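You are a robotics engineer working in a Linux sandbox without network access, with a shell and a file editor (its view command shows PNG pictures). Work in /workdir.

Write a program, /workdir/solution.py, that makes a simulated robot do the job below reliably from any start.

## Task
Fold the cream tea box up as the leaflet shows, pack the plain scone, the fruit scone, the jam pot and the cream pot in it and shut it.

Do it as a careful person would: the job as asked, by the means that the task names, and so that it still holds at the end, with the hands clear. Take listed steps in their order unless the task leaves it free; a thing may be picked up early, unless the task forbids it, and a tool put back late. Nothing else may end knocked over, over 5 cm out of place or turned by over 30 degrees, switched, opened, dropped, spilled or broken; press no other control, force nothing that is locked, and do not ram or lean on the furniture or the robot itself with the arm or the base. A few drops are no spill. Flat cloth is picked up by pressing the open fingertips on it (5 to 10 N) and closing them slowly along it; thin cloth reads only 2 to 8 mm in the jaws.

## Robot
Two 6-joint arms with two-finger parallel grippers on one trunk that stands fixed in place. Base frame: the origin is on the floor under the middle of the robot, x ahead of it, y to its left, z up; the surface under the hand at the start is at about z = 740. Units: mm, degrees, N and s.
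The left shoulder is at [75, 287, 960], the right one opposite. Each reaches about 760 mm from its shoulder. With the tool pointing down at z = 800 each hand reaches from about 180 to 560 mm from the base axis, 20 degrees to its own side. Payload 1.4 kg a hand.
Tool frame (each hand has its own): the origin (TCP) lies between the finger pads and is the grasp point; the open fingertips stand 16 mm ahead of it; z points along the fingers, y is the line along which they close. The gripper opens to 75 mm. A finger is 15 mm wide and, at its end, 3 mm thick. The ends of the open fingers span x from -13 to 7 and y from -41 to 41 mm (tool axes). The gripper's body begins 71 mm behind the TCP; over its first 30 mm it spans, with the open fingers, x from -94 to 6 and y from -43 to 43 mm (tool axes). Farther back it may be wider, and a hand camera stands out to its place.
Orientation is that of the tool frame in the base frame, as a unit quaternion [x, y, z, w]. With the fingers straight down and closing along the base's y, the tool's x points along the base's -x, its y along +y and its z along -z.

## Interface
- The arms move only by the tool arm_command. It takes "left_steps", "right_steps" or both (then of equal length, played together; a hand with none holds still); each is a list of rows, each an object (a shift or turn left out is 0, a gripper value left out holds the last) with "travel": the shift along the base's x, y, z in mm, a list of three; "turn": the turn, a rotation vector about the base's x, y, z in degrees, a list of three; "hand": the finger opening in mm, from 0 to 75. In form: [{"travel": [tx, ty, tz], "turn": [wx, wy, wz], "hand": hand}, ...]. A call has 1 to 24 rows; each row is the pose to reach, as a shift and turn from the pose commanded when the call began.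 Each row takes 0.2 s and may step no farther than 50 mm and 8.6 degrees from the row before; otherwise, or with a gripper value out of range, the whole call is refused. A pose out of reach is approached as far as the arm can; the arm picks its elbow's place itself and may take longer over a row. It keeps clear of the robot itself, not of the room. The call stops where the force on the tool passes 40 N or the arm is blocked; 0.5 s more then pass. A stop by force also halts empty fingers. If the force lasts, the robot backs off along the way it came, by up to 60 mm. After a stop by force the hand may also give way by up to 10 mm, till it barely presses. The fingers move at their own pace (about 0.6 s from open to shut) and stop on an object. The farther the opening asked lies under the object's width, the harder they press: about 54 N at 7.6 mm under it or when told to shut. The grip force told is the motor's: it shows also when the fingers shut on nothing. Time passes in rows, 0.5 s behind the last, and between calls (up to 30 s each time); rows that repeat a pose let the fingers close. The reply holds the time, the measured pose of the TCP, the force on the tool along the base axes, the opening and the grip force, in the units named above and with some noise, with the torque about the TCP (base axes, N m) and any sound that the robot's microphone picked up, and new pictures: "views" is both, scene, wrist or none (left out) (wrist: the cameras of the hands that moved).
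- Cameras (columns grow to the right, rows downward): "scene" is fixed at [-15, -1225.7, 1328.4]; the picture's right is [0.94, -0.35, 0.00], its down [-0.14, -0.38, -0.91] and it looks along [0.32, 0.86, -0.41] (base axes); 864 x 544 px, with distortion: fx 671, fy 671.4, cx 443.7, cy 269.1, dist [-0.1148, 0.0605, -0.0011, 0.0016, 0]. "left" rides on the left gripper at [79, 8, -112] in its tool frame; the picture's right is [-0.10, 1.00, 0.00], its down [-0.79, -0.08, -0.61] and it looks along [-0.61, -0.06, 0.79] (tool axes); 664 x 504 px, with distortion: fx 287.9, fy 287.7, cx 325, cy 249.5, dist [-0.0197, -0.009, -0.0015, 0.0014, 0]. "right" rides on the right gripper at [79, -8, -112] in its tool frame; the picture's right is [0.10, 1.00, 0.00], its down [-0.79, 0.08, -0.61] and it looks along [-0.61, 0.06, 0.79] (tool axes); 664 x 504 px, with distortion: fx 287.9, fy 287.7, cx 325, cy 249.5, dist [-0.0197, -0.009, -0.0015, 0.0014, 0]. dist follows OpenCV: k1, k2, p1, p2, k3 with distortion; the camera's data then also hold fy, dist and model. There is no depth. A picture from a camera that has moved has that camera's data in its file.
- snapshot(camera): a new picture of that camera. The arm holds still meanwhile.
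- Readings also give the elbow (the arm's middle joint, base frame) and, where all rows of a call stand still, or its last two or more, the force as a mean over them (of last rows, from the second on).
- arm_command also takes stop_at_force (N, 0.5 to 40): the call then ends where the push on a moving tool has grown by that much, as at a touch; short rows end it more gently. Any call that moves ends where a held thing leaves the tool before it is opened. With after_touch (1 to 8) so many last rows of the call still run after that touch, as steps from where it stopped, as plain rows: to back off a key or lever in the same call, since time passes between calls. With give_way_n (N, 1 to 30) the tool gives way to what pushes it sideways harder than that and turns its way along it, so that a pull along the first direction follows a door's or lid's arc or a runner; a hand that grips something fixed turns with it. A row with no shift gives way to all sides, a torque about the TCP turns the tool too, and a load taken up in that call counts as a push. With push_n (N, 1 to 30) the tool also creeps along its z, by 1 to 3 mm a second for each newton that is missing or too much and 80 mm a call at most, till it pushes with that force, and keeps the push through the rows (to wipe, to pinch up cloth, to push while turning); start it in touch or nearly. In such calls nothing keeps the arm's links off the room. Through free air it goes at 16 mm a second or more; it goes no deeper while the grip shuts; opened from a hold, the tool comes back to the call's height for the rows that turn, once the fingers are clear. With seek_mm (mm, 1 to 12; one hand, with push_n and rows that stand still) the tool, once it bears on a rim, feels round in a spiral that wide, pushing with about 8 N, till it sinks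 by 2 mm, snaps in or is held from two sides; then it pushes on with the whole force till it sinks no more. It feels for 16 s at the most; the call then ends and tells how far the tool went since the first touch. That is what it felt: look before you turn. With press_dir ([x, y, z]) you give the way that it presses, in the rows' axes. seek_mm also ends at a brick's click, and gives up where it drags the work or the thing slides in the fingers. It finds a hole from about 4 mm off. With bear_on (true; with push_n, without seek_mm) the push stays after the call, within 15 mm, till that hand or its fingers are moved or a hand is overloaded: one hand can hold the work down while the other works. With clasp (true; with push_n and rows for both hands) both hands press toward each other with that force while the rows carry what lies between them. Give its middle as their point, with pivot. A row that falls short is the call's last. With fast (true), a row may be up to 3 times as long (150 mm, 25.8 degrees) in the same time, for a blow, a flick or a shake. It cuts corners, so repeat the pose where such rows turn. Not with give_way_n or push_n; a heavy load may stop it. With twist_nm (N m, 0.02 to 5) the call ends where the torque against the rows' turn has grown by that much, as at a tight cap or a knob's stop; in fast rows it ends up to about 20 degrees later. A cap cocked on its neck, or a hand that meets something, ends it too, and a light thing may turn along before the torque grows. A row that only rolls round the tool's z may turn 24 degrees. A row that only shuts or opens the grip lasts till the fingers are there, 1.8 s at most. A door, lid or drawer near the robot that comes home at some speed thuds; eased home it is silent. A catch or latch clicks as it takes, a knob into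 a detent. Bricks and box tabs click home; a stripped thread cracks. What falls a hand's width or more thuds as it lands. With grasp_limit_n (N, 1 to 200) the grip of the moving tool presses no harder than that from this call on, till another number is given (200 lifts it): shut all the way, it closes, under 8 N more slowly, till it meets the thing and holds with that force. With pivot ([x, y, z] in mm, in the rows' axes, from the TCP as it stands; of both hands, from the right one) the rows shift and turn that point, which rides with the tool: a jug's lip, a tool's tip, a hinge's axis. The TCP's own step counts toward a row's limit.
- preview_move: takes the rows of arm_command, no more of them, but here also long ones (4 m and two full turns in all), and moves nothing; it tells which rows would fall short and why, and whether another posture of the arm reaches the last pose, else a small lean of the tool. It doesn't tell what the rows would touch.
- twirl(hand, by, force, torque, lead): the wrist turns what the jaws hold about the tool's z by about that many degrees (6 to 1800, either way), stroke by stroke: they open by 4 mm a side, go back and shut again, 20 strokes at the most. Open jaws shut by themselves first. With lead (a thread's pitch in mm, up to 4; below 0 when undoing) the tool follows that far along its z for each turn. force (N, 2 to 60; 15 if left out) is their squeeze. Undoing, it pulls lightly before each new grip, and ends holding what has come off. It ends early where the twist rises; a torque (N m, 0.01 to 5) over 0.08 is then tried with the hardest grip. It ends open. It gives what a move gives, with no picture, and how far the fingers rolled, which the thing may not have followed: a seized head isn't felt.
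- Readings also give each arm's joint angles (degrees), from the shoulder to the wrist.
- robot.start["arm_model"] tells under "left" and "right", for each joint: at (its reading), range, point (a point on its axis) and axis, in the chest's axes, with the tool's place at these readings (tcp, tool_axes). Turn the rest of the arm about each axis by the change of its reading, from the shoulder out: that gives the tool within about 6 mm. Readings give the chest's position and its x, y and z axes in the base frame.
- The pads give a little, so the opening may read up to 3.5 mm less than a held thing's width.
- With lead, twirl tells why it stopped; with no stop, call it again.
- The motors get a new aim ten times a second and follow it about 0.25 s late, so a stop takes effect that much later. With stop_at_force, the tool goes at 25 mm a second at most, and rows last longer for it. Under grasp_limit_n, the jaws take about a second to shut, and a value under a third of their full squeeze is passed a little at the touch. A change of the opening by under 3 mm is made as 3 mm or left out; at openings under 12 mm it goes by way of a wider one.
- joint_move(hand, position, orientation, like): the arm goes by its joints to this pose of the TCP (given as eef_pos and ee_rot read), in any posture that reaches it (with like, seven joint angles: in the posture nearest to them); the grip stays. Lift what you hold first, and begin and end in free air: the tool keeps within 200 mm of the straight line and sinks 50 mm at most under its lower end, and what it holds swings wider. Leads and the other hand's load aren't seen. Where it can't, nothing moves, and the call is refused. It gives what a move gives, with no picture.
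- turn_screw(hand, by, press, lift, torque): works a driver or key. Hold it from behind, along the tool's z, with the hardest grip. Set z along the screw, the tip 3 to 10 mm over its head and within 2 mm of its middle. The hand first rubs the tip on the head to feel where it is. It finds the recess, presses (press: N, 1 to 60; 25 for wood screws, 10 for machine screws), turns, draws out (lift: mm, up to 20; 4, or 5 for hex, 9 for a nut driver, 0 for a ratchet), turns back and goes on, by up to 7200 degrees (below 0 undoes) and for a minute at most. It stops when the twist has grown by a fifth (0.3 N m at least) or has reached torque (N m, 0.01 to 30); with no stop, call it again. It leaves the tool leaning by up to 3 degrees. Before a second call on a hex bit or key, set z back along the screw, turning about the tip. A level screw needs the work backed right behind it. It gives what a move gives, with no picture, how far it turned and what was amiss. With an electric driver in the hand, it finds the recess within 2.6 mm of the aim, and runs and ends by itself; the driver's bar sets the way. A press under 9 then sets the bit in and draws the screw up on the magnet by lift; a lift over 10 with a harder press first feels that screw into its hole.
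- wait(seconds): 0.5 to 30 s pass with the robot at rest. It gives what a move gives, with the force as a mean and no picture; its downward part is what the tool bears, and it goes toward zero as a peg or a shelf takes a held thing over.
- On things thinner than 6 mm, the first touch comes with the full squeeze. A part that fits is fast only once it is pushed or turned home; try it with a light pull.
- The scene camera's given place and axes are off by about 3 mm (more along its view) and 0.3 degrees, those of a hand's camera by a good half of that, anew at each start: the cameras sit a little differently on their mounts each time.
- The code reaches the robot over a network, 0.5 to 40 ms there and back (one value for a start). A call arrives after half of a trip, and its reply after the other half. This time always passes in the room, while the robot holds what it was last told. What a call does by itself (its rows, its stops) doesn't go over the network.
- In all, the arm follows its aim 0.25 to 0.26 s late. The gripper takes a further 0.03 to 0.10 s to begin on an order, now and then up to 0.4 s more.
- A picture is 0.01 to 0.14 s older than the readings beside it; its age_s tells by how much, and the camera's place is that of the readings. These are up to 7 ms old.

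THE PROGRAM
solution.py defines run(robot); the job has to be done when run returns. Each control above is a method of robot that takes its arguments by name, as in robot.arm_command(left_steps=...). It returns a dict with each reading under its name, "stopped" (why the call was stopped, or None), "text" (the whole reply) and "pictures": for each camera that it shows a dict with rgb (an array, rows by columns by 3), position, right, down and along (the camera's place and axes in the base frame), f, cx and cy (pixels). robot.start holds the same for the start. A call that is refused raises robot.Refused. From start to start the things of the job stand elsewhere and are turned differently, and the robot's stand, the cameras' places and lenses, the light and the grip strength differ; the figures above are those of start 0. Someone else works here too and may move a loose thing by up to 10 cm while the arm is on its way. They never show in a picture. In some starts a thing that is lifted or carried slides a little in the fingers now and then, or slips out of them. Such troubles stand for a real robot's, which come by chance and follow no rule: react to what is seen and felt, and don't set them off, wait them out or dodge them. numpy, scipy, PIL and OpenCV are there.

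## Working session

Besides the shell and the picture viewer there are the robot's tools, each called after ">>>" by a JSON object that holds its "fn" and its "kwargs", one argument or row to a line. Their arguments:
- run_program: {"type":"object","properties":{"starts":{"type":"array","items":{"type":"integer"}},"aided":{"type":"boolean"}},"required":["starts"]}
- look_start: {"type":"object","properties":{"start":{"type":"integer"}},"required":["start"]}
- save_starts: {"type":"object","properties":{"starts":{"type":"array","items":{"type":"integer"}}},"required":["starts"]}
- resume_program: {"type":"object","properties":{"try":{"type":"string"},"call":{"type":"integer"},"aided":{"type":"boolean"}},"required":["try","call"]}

Start 0 reads:
clock: 0.0
left_eef_pos: [259.0, 88.0, 1010.8]
left_ee_rot: [0.002, 1.0, 0.001, 0.001]
left_contact_force: [-0.2, -0.9, -1.0]
left_torque: [-0.01, 0.02, 0.01]
left_width: 75.1
left_grip_force: 0.1
left_joint angles: [41.2, 11.4, 0.0, 84.9, 83.6, 90.2, 41.0]
left_elbow: [114.9, 252.1, 1219.0]
right_eef_pos: [300.8, -145.1, 1018.4]
right_ee_rot: [-0.001, 1.0, 0.003, 0.001]
right_contact_force: [-0.5, -0.6, -0.7]
right_torque: [0.04, 0.03, 0.05]
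right_width: 75.1
right_grip_force: 0.0
right_joint angles: [28.5, 11.9, 0.0, 82.6, 85.2, 89.8, 28.4]
right_elbow: [125.0, -265.0, 1218.0]
chest position: [0.1, 0.1, 960.1]
chest axes: [[1.0, -0.0004, 0.0], [0.0004, 1.0, 0.0], [0.0, 0.0, 1.0]]
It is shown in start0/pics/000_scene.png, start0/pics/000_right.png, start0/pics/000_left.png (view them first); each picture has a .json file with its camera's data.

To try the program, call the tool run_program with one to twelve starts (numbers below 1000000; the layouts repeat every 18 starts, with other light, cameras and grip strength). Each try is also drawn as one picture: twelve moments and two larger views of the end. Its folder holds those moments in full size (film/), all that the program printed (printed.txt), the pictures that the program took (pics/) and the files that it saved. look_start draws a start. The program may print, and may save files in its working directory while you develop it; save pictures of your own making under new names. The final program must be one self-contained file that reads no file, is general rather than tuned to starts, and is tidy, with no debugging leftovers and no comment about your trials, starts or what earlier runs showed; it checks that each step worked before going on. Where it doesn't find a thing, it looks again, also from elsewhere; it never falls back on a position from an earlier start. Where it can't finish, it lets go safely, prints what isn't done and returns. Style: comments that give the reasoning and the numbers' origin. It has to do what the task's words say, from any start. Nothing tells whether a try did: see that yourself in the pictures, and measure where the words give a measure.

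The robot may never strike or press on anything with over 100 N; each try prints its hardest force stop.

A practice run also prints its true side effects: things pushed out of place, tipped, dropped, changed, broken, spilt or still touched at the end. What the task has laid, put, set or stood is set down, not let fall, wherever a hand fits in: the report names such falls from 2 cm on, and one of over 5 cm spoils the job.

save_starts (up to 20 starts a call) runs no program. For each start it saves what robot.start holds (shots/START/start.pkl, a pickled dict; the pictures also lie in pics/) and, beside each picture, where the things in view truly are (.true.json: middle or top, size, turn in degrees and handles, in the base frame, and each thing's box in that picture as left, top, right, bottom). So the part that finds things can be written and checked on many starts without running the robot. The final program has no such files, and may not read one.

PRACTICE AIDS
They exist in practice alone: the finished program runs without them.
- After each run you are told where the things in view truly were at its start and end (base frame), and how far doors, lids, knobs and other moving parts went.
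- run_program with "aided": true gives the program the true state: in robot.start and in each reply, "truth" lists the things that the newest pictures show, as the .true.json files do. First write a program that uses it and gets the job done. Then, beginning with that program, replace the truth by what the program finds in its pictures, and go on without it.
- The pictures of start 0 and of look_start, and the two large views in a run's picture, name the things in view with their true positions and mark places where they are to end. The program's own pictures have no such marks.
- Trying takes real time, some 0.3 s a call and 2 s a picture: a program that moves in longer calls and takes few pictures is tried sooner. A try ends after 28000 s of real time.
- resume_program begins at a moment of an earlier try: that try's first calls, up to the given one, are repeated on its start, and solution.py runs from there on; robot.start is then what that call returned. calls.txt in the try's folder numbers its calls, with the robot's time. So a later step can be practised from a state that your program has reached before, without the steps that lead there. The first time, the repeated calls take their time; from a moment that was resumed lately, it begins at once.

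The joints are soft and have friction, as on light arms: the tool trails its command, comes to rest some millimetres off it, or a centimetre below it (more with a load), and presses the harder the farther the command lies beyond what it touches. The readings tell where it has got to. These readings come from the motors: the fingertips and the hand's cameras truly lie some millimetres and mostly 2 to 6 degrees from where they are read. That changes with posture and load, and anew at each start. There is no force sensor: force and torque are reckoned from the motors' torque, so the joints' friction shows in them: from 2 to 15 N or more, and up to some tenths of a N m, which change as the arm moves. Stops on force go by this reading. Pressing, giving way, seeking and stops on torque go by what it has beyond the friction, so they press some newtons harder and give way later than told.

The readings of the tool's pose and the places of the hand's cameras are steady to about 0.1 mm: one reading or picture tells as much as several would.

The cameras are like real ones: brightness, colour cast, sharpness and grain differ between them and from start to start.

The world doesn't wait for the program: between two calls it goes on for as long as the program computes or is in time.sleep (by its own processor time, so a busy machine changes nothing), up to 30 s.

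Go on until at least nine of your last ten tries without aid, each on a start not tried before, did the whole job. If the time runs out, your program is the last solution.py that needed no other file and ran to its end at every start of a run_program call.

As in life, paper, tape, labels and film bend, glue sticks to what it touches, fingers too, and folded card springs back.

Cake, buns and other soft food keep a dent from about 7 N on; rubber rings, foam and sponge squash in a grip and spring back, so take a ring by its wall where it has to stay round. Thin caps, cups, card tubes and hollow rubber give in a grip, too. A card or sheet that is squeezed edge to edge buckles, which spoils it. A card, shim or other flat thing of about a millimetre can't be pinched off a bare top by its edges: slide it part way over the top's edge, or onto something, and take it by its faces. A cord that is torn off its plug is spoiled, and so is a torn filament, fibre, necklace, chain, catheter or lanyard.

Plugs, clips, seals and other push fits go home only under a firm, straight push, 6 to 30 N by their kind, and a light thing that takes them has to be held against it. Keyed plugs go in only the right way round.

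```bash
cd /workdir; ls -laR . | head -50; cat start0/pics/*.json; nproc; free -g; python3 -c "import cv2, scipy, numpy; print(cv2.__version__, scipy.__version__, numpy.__version__)"
```

```text
.:
total 16
drwxr-xr-x  4 agent agent 4096 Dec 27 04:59 .
drwxr-xr-x 22 root  root  4096 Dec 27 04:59 ..
drwxr-xr-x  2 agent agent 4096 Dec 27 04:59 pics
drwxr-xr-x  3 agent agent 4096 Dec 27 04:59 start0

./pics:
total 8
drwxr-xr-x 2 agent agent 4096 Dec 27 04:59 .
drwxr-xr-x 4 agent agent 4096 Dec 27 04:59 ..

./start0:
total 12
drwxr-xr-x 3 agent agent 4096 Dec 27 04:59 .
drwxr-xr-x 4 agent agent 4096 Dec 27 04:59 ..
drwxr-xr-x 2 agent agent 4096 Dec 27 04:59 pics

./start0/pics:
total 1596
drwxr-xr-x 2 agent agent   4096 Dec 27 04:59 .
drwxr-xr-x 3 agent agent   4096 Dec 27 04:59 ..
-rw-r--r-- 1 agent agent    274 Jan  1  1970 000_left.json
-rw-r--r-- 1 agent agent 458745 Jan  1  1970 000_left.png
-rw-r--r-- 1 agent agent    274 Jan  1  1970 000_right.json
-rw-r--r-- 1 agent agent 433268 Jan  1  1970 000_right.png
-rw-r--r-- 1 agent agent    275 Jan  1  1970 000_scene.json
-rw-r--r-- 1 agent agent 719813 Jan  1  1970 000_scene.png
{"position": [180.2, 96.1, 1124.3], "right": [0.1005, 0.9949, 0.0022], "down": [0.7861, -0.0808, 0.6128], "along": [0.6099, -0.0598, -0.7902], "f": 287.9, "cx": 325.0, "cy": 249.5, "fy": 287.7, "dist": [-0.0197, -0.009, -0.0015, 0.0014, 0], "model": "radial", "age_s": 0.03}{"position": [221.0, -152.8, 1130.1], "right": [-0.0987, 0.9951, 0.0045], "down": [0.7862, 0.0752, 0.6134], "along": [0.61, 0.0641, -0.7898], "f": 287.9, "cx": 325.0, "cy": 249.5, "fy": 287.7, "dist": [-0.0197, -0.009, -0.0015, 0.0014, 0], "model": "radial", "age_s": 0.037}{"position": [-15.0, -1225.7, 1328.4], "right": [0.9378, -0.3472, 0.0], "down": [-0.1418, -0.383, -0.9128],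 "along": [0.3169, 0.856, -0.4084], "f": 671.0, "cx": 443.7, "cy": 269.1, "fy": 671.4, "dist": [-0.1148, 0.0605, -0.0011, 0.0016, 0], "model": "radial", "age_s": 0.083}2
               total        used        free      shared  buff/cache   available
Mem:               3           0           3           0           0           3
Swap:              0           0           0
4.12.0 1.16.1 2.3.5
```

View /workdir/start0/pics/000_scene.png

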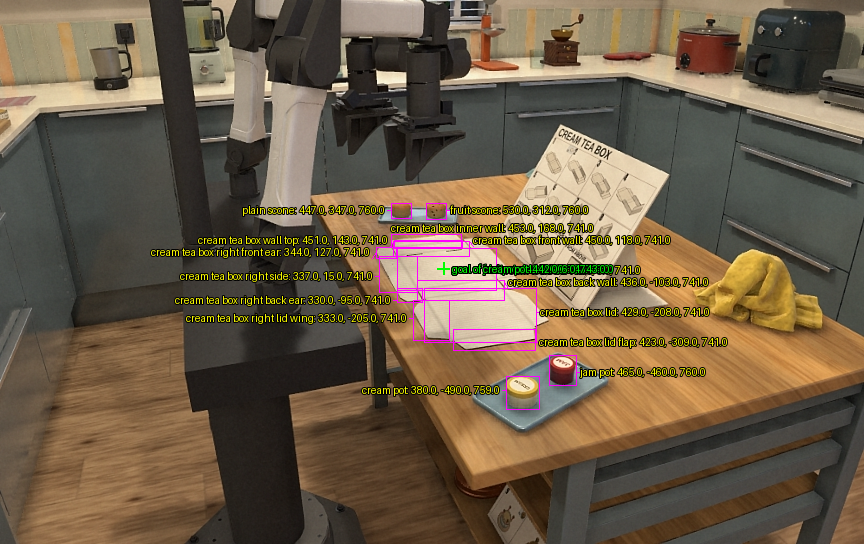

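View /workdir/start0/pics/000_left.png

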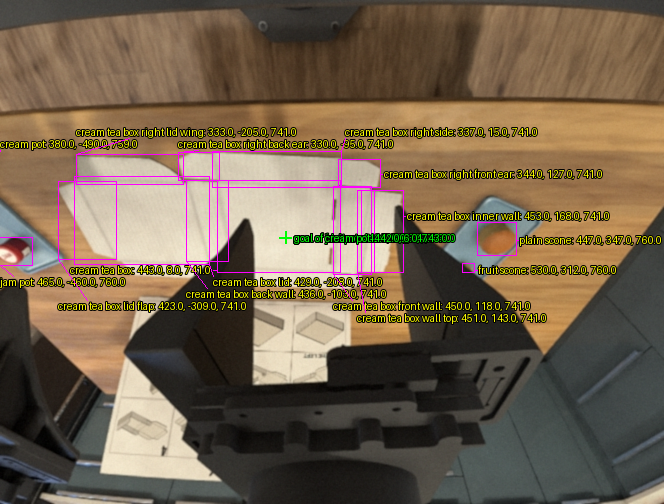

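View /workdir/start0/pics/000_right.png

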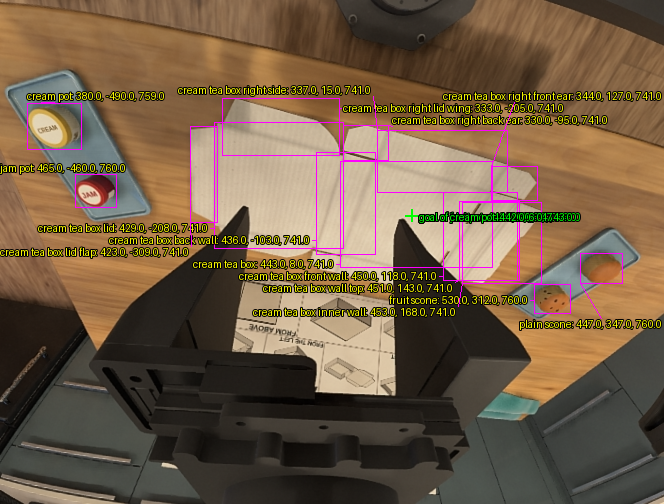

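>>> {"fn": "save_starts", "kwargs": {
  "starts": [0,1,2,3,4,5,6,7,8,9,10,11,12,13,14,15,16,17]
}}

```text
shots/0: start.pkl, pics/000_scene.true.json, pics/000_right.true.json, pics/000_left.true.json
shots/1: start.pkl, pics/000_scene.true.json, pics/000_right.true.json, pics/000_left.true.json
shots/2: start.pkl, pics/000_scene.true.json, pics/000_right.true.json, pics/000_left.true.json
shots/3: start.pkl, pics/000_scene.true.json, pics/000_right.true.json, pics/000_left.true.json
shots/4: start.pkl, pics/000_scene.true.json, pics/000_right.true.json, pics/000_left.true.json
shots/5: start.pkl, pics/000_scene.true.json, pics/000_right.true.json, pics/000_left.true.json
shots/6: start.pkl, pics/000_scene.true.json, pics/000_right.true.json, pics/000_left.true.json
shots/7: start.pkl, pics/000_scene.true.json, pics/000_right.true.json, pics/000_left.true.json
shots/8: start.pkl, pics/000_scene.true.json, pics/000_right.true.json, pics/000_left.true.json
shots/9: start.pkl, pics/000_scene.true.json, pics/000_right.true.json, pics/000_left.true.json
shots/10: start.pkl, pics/000_scene.true.json, pics/000_right.true.json, pics/000_left.true.json
shots/11: start.pkl, pics/000_scene.true.json, pics/000_right.true.json, pics/000_left.true.json
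shots/12: start.pkl, pics/000_scene.true.json, pics/000_right.true.json, pics/000_left.true.json
shots/13: start.pkl, pics/000_scene.true.json, pics/000_right.true.json, pics/000_left.true.json
shots/14: start.pkl, pics/000_scene.true.json, pics/000_right.true.json, pics/000_left.true.json
shots/15: start.pkl, pics/000_scene.true.json, pics/000_right.true.json, pics/000_left.true.json
shots/16: start.pkl, pics/000_scene.true.json, pics/000_right.true.json, pics/000_left.true.json
shots/17: start.pkl, pics/000_scene.true.json, pics/000_right.true.json, pics/000_left.true.json
```

```bash
cd /workdir; ls shots/0 shots/0/pics; cat shots/0/pics/000_scene.true.json; python3 -c "
import pickle
d=pickle.load(open('shots/0/start.pkl','rb'))
for k,v in d.items():
    if k=='pictures':
        for c,p in v.items(): print(c,{a:(b if a!='rgb' else b.shape) for a,b in p.items()})
    else: print(k,':',v)
"
```

```text
shots/0:
pics
start.pkl

shots/0/pics:
000_left.json
000_left.png
000_left.true.json
000_right.json
000_right.png
000_right.true.json
000_scene.json
000_scene.png
000_scene.true.json
{"time_s": 0.0, "things": [{"name": "cream tea box", "centre": [443.0, 8.0, 741.0], "size": [168.0, 178.0, 3.0], "yaw": 176.0, "tilt": 0, "foot_top_z": [740.0, 743.0], "box": [397, 248, 496, 290]}, {"name": "plain scone", "centre": [447.0, 347.0, 760.0], "size": [50.0, 49.0, 30.0], "yaw": 157.0, "tilt": 0, "foot_top_z": [745.0, 775.0], "box": [391, 203, 411, 218]}, {"name": "cream tea box inside", "top": [442.0, 6.0, 743.0], "size": [141.0, 141.0], "yaw": 176.0}, {"name": "fruit scone", "centre": [530.0, 312.0, 760.0], "size": [50.0, 49.0, 30.0], "yaw": -163.0, "tilt": 0, "foot_top_z": [745.0, 775.0], "box": [426, 203, 446, 219]}, {"name": "jam pot", "centre": [465.0, -460.0, 760.0], "size":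 [40.0, 40.0, 30.0], "yaw": 110.0, "tilt": 0, "foot_top_z": [745.0, 775.0], "box": [549, 355, 576, 385]}, {"name": "cream pot", "centre": [380.0, -490.0, 759.0], "size": [48.0, 48.0, 28.0], "yaw": 110.0, "tilt": 0, "foot_top_z": [745.0, 773.0], "box": [506, 376, 539, 409]}, {"name": "cream tea box right back ear", "centre": [330.0, -95.0, 741.0], "handles": [[333.0, -114.0, 741.0]], "moves": "turns", "axis": [-1.0, 0.06, 0.0], "pivot": [331.0, -71.0, 741.0], "now": 0.0, "shut_open": [90.0, 0.0], "box": [397, 288, 422, 302]}, {"name": "cream tea box right lid wing", "centre": [333.0, -205.0, 741.0], "handles": [[322.0, -214.0, 741.0]], "moves": "turns", "axis": [0.06, 1.0, 0.0], "pivot": [350.0, -203.0, 741.0], "now": 0.0, "shut_open": [90.0, 0.0], "box": [413, 300, 449, 340]}, {"name": "cream tea box right front ear", "centre": [344.0, 127.0, 741.0], "handles": [[350.0, 148.0, 741.0]], "moves": "turns", "axis": [1.0, -0.06, 0.0], "pivot": [342.0, 100.0, 741.0], "now": -0.0, "shut_open": [90.0, 0.0], "box": [376, 247, 396, 258]}, {"name": "cream tea box right side", "centre": [337.0, 15.0, 741.0], "moves": "turns", "axis": [0.06, 1.0, 0.0], "pivot": [359.0, 13.0, 741.0], "now": 0.0, "shut_open": [90.0, 0.0], "box": [379, 256, 417, 292]}, {"name": "cream tea box lid", "centre": [429.0, -208.0, 741.0], "moves": "turns", "axis": [-1.0, 0.06, 0.0], "pivot": [434.0, -124.0, 741.0], "now": 0.0, "shut_open": [90.0, 0.0], "box": [424, 288, 536, 342]}, {"name": "cream tea box back wall", "centre": [436.0, -103.0, 741.0], "moves": "turns", "axis": [-1.0, 0.06, 0.0], "pivot": [437.0, -81.0, 741.0], "now": -0.0, "shut_open": [90.0, 0.0], "box": [417, 280, 504, 300]}, {"name": "cream tea box front wall", "centre": [450.0, 118.0, 741.0], "moves": "turns", "axis": [1.0, -0.06, 0.0], "pivot":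 [448.0, 97.0, 741.0], "now": -0.0, "shut_open": [90.0, 0.0], "box": [393, 241, 469, 256]}, {"name": "cream tea box wall top", "centre": [451.0, 143.0, 741.0], "moves": "turns", "axis": [1.0, -0.06, 0.0], "pivot": [451.0, 140.0, 741.0], "now": 0.0, "shut_open": [90.0, 0.0], "box": [394, 240, 462, 248]}, {"name": "cream tea box lid flap", "centre": [423.0, -309.0, 741.0], "handles": [[422.0, -319.0, 741.0]], "moves": "turns", "axis": [-1.0, 0.06, 0.0], "pivot": [424.0, -292.0, 741.0], "now": 0.0, "shut_open": [90.0, 0.0], "box": [453, 329, 535, 350]}, {"name": "cream tea box inner wall", "centre": [453.0, 168.0, 741.0], "handles": [[453.0, 181.0, 741.0]], "moves": "turns", "axis": [1.0, -0.06, 0.0], "pivot": [451.0, 147.0, 741.0], "now": 0.0, "shut_open": [90.0, 0.0], "box": [391, 234, 461, 247]}]}stopped : None
text : clock: 0.0
left_eef_pos: [259.0, 88.0, 1010.8]
left_ee_rot: [0.002, 1.0, 0.001, 0.001]
left_contact_force: [-0.2, -0.9, -1.0]
left_torque: [-0.01, 0.02, 0.01]
left_width: 75.1
left_grip_force: 0.1
left_joint angles: [41.2, 11.4, 0.0, 84.9, 83.6, 90.2, 41.0]
left_elbow: [114.9, 252.1, 1219.0]
right_eef_pos: [300.8, -145.1, 1018.4]
right_ee_rot: [-0.001, 1.0, 0.003, 0.001]
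right_contact_force: [-0.5, -0.6, -0.7]
right_torque: [0.04, 0.03, 0.05]
right_width: 75.1
right_grip_force: 0.0
right_joint angles: [28.5, 11.9, 0.0, 82.6, 85.2, 89.8, 28.4]
right_elbow: [125.0, -265.0, 1218.0]
chest position: [0.1, 0.1, 960.1]
chest axes: [[1.0, -0.0004, 0.0], [0.0004, 1.0, 0.0], [0.0, 0.0, 1.0]]
clock : 0.0
left_eef_pos : [259.0, 88.0, 1010.8]
left_ee_rot : [0.002, 1.0, 0.001, 0.001]
left_contact_force : [-0.2, -0.9, -1.0]
left_torque : [-0.01, 0.02, 0.01]
left_width : 75.1
left_grip_force : 0.1
left_joint angles : [41.2, 11.4, 0.0, 84.9, 83.6, 90.2, 41.0]
left_elbow : [114.9, 252.1, 1219.0]
right_eef_pos : [300.8, -145.1, 1018.4]
right_ee_rot : [-0.001, 1.0, 0.003, 0.001]
right_contact_force : [-0.5, -0.6, -0.7]
right_torque : [0.04, 0.03, 0.05]
right_width : 75.1
right_grip_force : 0.0
right_joint angles : [28.5, 11.9, 0.0, 82.6, 85.2, 89.8, 28.4]
right_elbow : [125.0, -265.0, 1218.0]
chest position : [0.1, 0.1, 960.1]
chest axes : [[1.0, -0.0004, 0.0], [0.0004, 1.0, 0.0], [0.0, 0.0, 1.0]]
scene {'position': array([  -15. , -1225.7,  1328.4]), 'right': array([ 0.9378, -0.3472,  0.    ]), 'down': array([-0.1418, -0.383 , -0.9128]), 'along': array([ 0.3169,  0.856 , -0.4084]), 'f': 671.0, 'cx': 443.7, 'cy': 269.1, 'fy': 671.4, 'dist': array([-0.1148,  0.0605, -0.0011,  0.0016,  0.    ]), 'model': 'radial', 'age_s': 0.083, 'rgb': (544, 864, 3)}
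right {'position': array([ 221. , -152.8, 1130.1]), 'right': array([-0.0987,  0.9951,  0.0045]), 'down': array([0.7862, 0.0752, 0.6134]), 'along': array([ 0.61  ,  0.0641, -0.7898]), 'f': 287.9, 'cx': 325.0, 'cy': 249.5, 'fy': 287.7, 'dist': array([-0.0197, -0.009 , -0.0015,  0.0014,  0.    ]), 'model': 'radial', 'age_s': 0.037, 'rgb': (504, 664, 3)}
left {'position': array([ 180.2,   96.1, 1124.3]), 'right': array([0.1005, 0.9949, 0.0022]), 'down': array([ 0.7861, -0.0808,  0.6128]), 'along': array([ 0.6099, -0.0598, -0.7902]), 'f': 287.9, 'cx': 325.0, 'cy': 249.5, 'fy': 287.7, 'dist': array([-0.0197, -0.009 , -0.0015,  0.0014,  0.    ]), 'model': 'radial', 'age_s': 0.03, 'rgb': (504, 664, 3)}
arm_model : {'left': {'at': [41.21, 11.44, 0.0, 84.94, 83.65, 90.17, 41.04], 'range': [[-148.0, 173.0], [-88.0, 118.0], [0.0, 0.0], [2.0, 175.0], [-88.0, 88.0], [2.0, 178.0], [-118.0, 118.0]], 'point': [[60.0, 300.0, -40.9], [75.0, 286.8, 0.0], [75.0, 286.8, 0.0], [114.4, 252.3, 258.8], [302.6, 87.5, 291.2], [332.3, 61.5, 217.1], [302.7, 87.6, 181.9]], 'axis': [[0.0, 0.0, -1.0], [0.6588, 0.7523, 0.0], [0.0, 0.0, 0.0], [0.6588, 0.7523, 0.0], [0.6588, 0.7523, 0.0], [0.7523, -0.6588, -0.0005], [-0.0016, -0.0025, 1.0]], 'slides': [False, False, False, False, False, False, False], 'tcp': [258.9, 88.1, 50.8], 'tool_axes': [[-1.0, 0.003, -0.0016], [0.003, 1.0, 0.0025], [0.0016, 0.0025, -1.0]]}, 'right': {'at': [28.49, 11.91, 0.0, 82.62, 85.24, 89.79, 28.4], 'range': [[-148.0, 173.0], [-88.0, 118.0], [0.0, 0.0], [2.0, 175.0], [-88.0, 88.0], [2.0, 178.0], [-118.0, 118.0]], 'point': [[60.0, -300.0, -40.9], [77.6, -290.4, 0.0], [77.6, -290.4, 0.0], [125.4, -264.5, 258.3], [344.3, -145.7, 298.8], [379.3, -126.8, 224.9], [344.6, -145.4, 189.5]], 'axis': [[0.0, 0.0, 1.0], [-0.4769, 0.8789, 0.0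], [0.0, 0.0, 0.0], [-0.4769, 0.8789, 0.0], [-0.4769, 0.8789, 0.0], [-0.8789, -0.4769, -0.004], [0.0018, 0.0051, -1.0]], 'slides': [False, False, False, False, False, False, False], 'tcp': [300.8, -144.8, 58.4], 'tool_axes': [[-1.0, -0.0015, -0.0018], [-0.0015, 1.0, 0.0051], [0.0018, 0.0051, -1.0]]}}
```

View /workdir/shots/0/pics/000_scene.png

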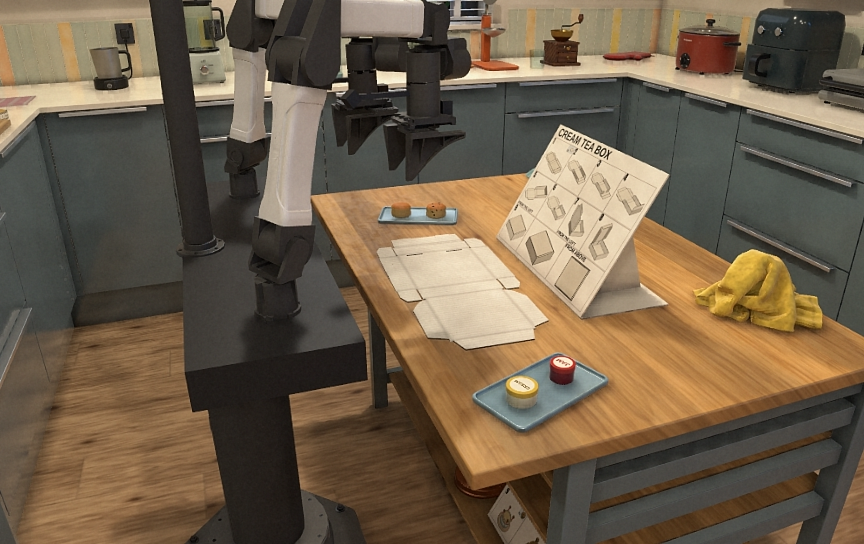

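```bash
cd /workdir; python3 -c "
import json
for s in range(18):
    d=json.load(open(f'shots/{s}/pics/000_scene.true.json'))
    c=json.load(open(f'shots/{s}/pics/000_scene.json'))
    print(s, c['position'], c['f'])
    for t in d['things']:
        if 'size' in t: print('   ',t['name'],t.get('centre',t.get('top')),t['size'],t['yaw'])
"
python3 -c "
from PIL import Image
for k in range(2):
  im=Image.new('RGB',(864*3*2//3,544*3*2//3))
  for i in range(9):
    s=k*9+i
    im.paste(Image.open(f'/workdir/shots/{s}/pics/000_scene.png').resize((576,363)),((i%3)*576,(i//3)*363))
  im.save(f'/tmp/sheet{k}.png')
"
```

```text
0 [-15.0, -1225.7, 1328.4] 671.0
    cream tea box [443.0, 8.0, 741.0] [168.0, 178.0, 3.0] 176.0
    plain scone [447.0, 347.0, 760.0] [50.0, 49.0, 30.0] 157.0
    cream tea box inside [442.0, 6.0, 743.0] [141.0, 141.0] 176.0
    fruit scone [530.0, 312.0, 760.0] [50.0, 49.0, 30.0] -163.0
    jam pot [465.0, -460.0, 760.0] [40.0, 40.0, 30.0] 110.0
    cream pot [380.0, -490.0, 759.0] [48.0, 48.0, 28.0] 110.0
1 [-26.7, -760.7, 1263.0] 671.0
    cream tea box [393.0, 63.0, 741.0] [168.0, 178.0, 3.0] 176.0
    plain scone [462.0, 432.0, 760.0] [50.0, 49.0, 30.0] 13.0
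    cream tea box inside [393.0, 61.0, 743.0] [141.0, 141.0] 176.0
    fruit scone [375.0, 412.0, 760.0] [50.0, 49.0, 30.0] 53.0
    jam pot [516.0, -422.0, 760.0] [40.0, 40.0, 30.0] 15.0
    cream pot [492.0, -335.0, 759.0] [48.0, 48.0, 28.0] 15.0
2 [-33.6, -801.0, 1172.7] 671.0
    cream tea box [457.0, 111.0, 741.0] [168.0, 178.0, 3.0] 142.0
    plain scone [541.0, 491.0, 760.0] [50.0, 49.0, 30.0] 151.0
    cream tea box inside [456.0, 109.0, 743.0] [141.0, 141.0] 142.0
    fruit scone [619.0, 447.0, 760.0] [50.0, 49.0, 30.0] -169.0
    jam pot [561.0, -283.0, 760.0] [40.0, 40.0, 30.0] 177.0
    cream pot [556.0, -373.0, 759.0] [48.0, 48.0, 28.0] 177.0
    preserves tray [558.0, -328.0, 745.0] [110.0, 200.0, 10.0] 177.0
    scone tray [580.0, 469.0, 745.0] [110.0, 200.0, 10.0] -119.0
3 [50.1, 914.1, 1121.0] 671.0
    cream tea box [344.0, 128.0, 741.0] [168.0, 178.0, 3.0] 178.0
    plain scone [429.0, 401.0, 760.0] [50.0, 49.0, 30.0] -161.0
    cream tea box inside [344.0, 126.0, 743.0] [141.0, 141.0] 178.0
    fruit scone [514.0, 430.0, 760.0] [50.0, 49.0, 30.0] -121.0
    jam pot [391.0, -420.0, 760.0] [40.0, 40.0, 30.0] -23.0
    cream pot [426.0, -337.0, 759.0] [48.0, 48.0, 28.0] -23.0
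    preserves tray [408.0, -378.0, 745.0] [110.0, 200.0, 10.0] -23.0
4 [461.9, 859.6, 1078.7] 657.7
    cream tea box [501.0, -10.0, 741.0] [168.0, 178.0, 3.0] 169.0
    plain scone [432.0, 343.0, 760.0] [50.0, 49.0, 30.0] 156.0
    cream tea box inside [501.0, -12.0, 743.0] [141.0, 141.0] 169.0
    fruit scone [514.0, 307.0, 760.0] [50.0, 49.0, 30.0] -164.0
    jam pot [502.0, -493.0, 760.0] [40.0, 40.0, 30.0] -45.0
    cream pot [565.0, -429.0, 759.0] [48.0, 48.0, 28.0] -45.0
5 [117.4, -949.9, 1224.0] 614.2
    cream tea box [485.0, -126.0, 741.0] [168.0, 178.0, 3.0] -176.0
    plain scone [474.0, 262.0, 760.0] [50.0, 49.0, 30.0] 147.0
    cream tea box inside [485.0, -128.0, 743.0] [141.0, 141.0] -176.0
    fruit scone [550.0, 213.0, 760.0] [50.0, 49.0, 30.0] -173.0
    jam pot [330.0, -477.0, 760.0] [40.0, 40.0, 30.0] -113.0
    cream pot [413.0, -512.0, 759.0] [48.0, 48.0, 28.0] -113.0
    scone tray [512.0, 237.0, 745.0] [110.0, 200.0, 10.0] -123.0
    preserves tray [372.0, -494.0, 745.0] [110.0, 200.0, 10.0] -113.0
6 [154.6, 919.8, 1148.0] 671.0
    cream tea box [392.0, 103.0, 741.0] [168.0, 178.0, 3.0] 156.0
    plain scone [343.0, 360.0, 760.0] [50.0, 49.0, 30.0] -109.0
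    cream tea box inside [391.0, 101.0, 743.0] [141.0, 141.0] 156.0
    fruit scone [372.0, 445.0, 760.0] [50.0, 49.0, 30.0] -69.0
    jam pot [427.0, -396.0, 760.0] [40.0, 40.0, 30.0] -71.0
    cream pot [512.0, -366.0, 759.0] [48.0, 48.0, 28.0] -71.0
    preserves tray [469.0, -381.0, 745.0] [110.0, 200.0, 10.0] -71.0
    scone tray [357.0, 402.0, 745.0] [110.0, 200.0, 10.0] -19.0
7 [115.6, 971.5, 1179.0] 650.7
    cream tea box [340.0, 103.0, 741.0] [168.0, 178.0, 3.0] 167.0
    plain scone [405.0, 417.0, 760.0] [50.0, 49.0, 30.0] -111.0
    cream tea box inside [340.0, 101.0, 743.0] [141.0, 141.0] 167.0
    fruit scone [437.0, 501.0, 760.0] [50.0, 49.0, 30.0] -71.0
    jam pot [389.0, -357.0, 760.0] [40.0, 40.0, 30.0] -66.0
    cream pot [471.0, -321.0, 759.0] [48.0, 48.0, 28.0] -66.0
    preserves tray [430.0, -339.0, 745.0] [110.0, 200.0, 10.0] -66.0
8 [-226.6, -1122.1, 1336.6] 671.0
    cream tea box [409.0, -40.0, 741.0] [168.0, 178.0, 3.0] 176.0
    plain scone [533.0, 341.0, 760.0] [50.0, 49.0, 30.0] 171.0
    cream tea box inside [409.0, -42.0, 743.0] [141.0, 141.0] 176.0
    fruit scone [622.0, 327.0, 760.0] [50.0, 49.0, 30.0] -149.0
    jam pot [615.0, -461.0, 760.0] [40.0, 40.0, 30.0] 111.0
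    cream pot [531.0, -493.0, 759.0] [48.0, 48.0, 28.0] 111.0
    preserves tray [573.0, -477.0, 745.0] [110.0, 200.0, 10.0] 111.0
    scone tray [578.0, 334.0, 745.0] [110.0, 200.0, 10.0] -99.0
9 [52.3, 1264.4, 1153.5] 671.0
    cream tea box [409.0, 116.0, 741.0] [168.0, 178.0, 3.0] 175.0
    plain scone [465.0, 470.0, 760.0] [50.0, 49.0, 30.0] 155.0
    cream tea box inside [409.0, 114.0, 743.0] [141.0, 141.0] 175.0
    fruit scone [546.0, 432.0, 760.0] [50.0, 49.0, 30.0] -165.0
    jam pot [369.0, -310.0, 760.0] [40.0, 40.0, 30.0] -121.0
    cream pot [446.0, -356.0, 759.0] [48.0, 48.0, 28.0] -121.0
10 [43.4, -913.8, 1096.6] 671.0
    cream tea box [447.0, 31.0, 741.0] [168.0, 178.0, 3.0] 159.0
    plain scone [517.0, 343.0, 760.0] [50.0, 49.0, 30.0] 10.0
    cream tea box inside [446.0, 30.0, 743.0] [141.0, 141.0] 159.0
    fruit scone [428.0, 327.0, 760.0] [50.0, 49.0, 30.0] 50.0
    jam pot [393.0, -477.0, 760.0] [40.0, 40.0, 30.0] -13.0
    cream pot [413.0, -389.0, 759.0] [48.0, 48.0, 28.0] -13.0
11 [-62.5, -829.8, 1053.0] 671.0
    cream tea box [479.0, 52.0, 741.0] [168.0, 178.0, 3.0] 150.0
    plain scone [481.0, 409.0, 760.0] [50.0, 49.0, 30.0] -23.0
    cream tea box inside [478.0, 51.0, 743.0] [141.0, 141.0] 150.0
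    fruit scone [398.0, 444.0, 760.0] [50.0, 49.0, 30.0] 17.0
    jam pot [559.0, -417.0, 760.0] [40.0, 40.0, 30.0] -17.0
    cream pot [585.0, -331.0, 759.0] [48.0, 48.0, 28.0] -17.0
    preserves tray [572.0, -374.0, 745.0] [110.0, 200.0, 10.0] -17.0
    scone tray [440.0, 426.0, 745.0] [110.0, 200.0, 10.0] 67.0
12 [224.9, -1045.4, 1059.0] 671.0
    cream tea box [419.0, -43.0, 741.0] [168.0, 178.0, 3.0] -178.0
    plain scone [363.0, 320.0, 760.0] [50.0, 49.0, 30.0] 107.0
    cream tea box inside [419.0, -44.0, 743.0] [141.0, 141.0] -178.0
    fruit scone [390.0, 234.0, 760.0] [50.0, 49.0, 30.0] 147.0
    jam pot [436.0, -469.0, 760.0] [40.0, 40.0, 30.0] -161.0
    cream pot [466.0, -554.0, 759.0] [48.0, 48.0, 28.0] -161.0
    scone tray [377.0, 277.0, 745.0] [110.0, 200.0, 10.0] -163.0
    preserves tray [451.0, -512.0, 745.0] [110.0, 200.0, 10.0] -161.0
13 [29.3, -1302.1, 1141.3] 671.0
    cream tea box [374.0, 17.0, 741.0] [168.0, 178.0, 3.0] 174.0
    plain scone [545.0, 281.0, 760.0] [50.0, 49.0, 30.0] -9.0
    cream tea box inside [374.0, 15.0, 743.0] [141.0, 141.0] 174.0
    fruit scone [456.0, 295.0, 760.0] [50.0, 49.0, 30.0] 31.0
    jam pot [455.0, -515.0, 760.0] [40.0, 40.0, 30.0] 11.0
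    cream pot [438.0, -426.0, 759.0] [48.0, 48.0, 28.0] 11.0
    scone tray [501.0, 288.0, 745.0] [110.0, 200.0, 10.0] 81.0
14 [281.6, 1065.7, 1086.1] 671.0
    cream tea box [387.0, 86.0, 741.0] [168.0, 178.0, 3.0] 155.0
    plain scone [335.0, 439.0, 760.0] [50.0, 49.0, 30.0] -108.0
    cream tea box inside [386.0, 84.0, 743.0] [141.0, 141.0] 155.0
    fruit scone [362.0, 524.0, 760.0] [50.0, 49.0, 30.0] -68.0
    jam pot [491.0, -340.0, 760.0] [40.0, 40.0, 30.0] 63.0
    cream pot [411.0, -299.0, 759.0] [48.0, 48.0, 28.0] 63.0
15 [-79.8, 1158.5, 1392.1] 671.0
    cream tea box [349.0, 76.0, 741.0] [168.0, 178.0, 3.0] -160.0
    plain scone [282.0, 422.0, 760.0] [50.0, 49.0, 30.0] 167.0
    cream tea box inside [350.0, 74.0, 743.0] [141.0, 141.0] -160.0
    fruit scone [370.0, 402.0, 760.0] [50.0, 49.0, 30.0] -153.0
    jam pot [317.0, -351.0, 760.0] [40.0, 40.0, 30.0] -123.0
    cream pot [392.0, -400.0, 759.0] [48.0, 48.0, 28.0] -123.0
    preserves tray [354.0, -375.0, 745.0] [110.0, 200.0, 10.0] -123.0
    scone tray [326.0, 412.0, 745.0] [110.0, 200.0, 10.0] -103.0
16 [54.6, 1260.2, 1110.4] 671.0
    cream tea box [460.0, 31.0, 741.0] [168.0, 178.0, 3.0] -175.0
    plain scone [413.0, 387.0, 760.0] [50.0, 49.0, 30.0] 106.0
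    cream tea box inside [460.0, 30.0, 743.0] [141.0, 141.0] -175.0
    fruit scone [438.0, 301.0, 760.0] [50.0, 49.0, 30.0] 146.0
    jam pot [548.0, -452.0, 760.0] [40.0, 40.0, 30.0] 62.0
    cream pot [469.0, -410.0, 759.0] [48.0, 48.0, 28.0] 62.0
    preserves tray [508.0, -431.0, 745.0] [110.0, 200.0, 10.0] 62.0
17 [-156.3, 775.9, 1302.0] 671.0
    cream tea box [371.0, 101.0, 741.0] [168.0, 178.0, 3.0] -174.0
    plain scone [483.0, 448.0, 760.0] [50.0, 49.0, 30.0] 44.0
    cream tea box inside [371.0, 99.0, 743.0] [141.0, 141.0] -174.0
    fruit scone [419.0, 386.0, 760.0] [50.0, 49.0, 30.0] 84.0
    jam pot [398.0, -328.0, 760.0] [40.0, 40.0, 30.0] 144.0
    cream pot [344.0, -401.0, 759.0] [48.0, 48.0, 28.0] 144.0
```

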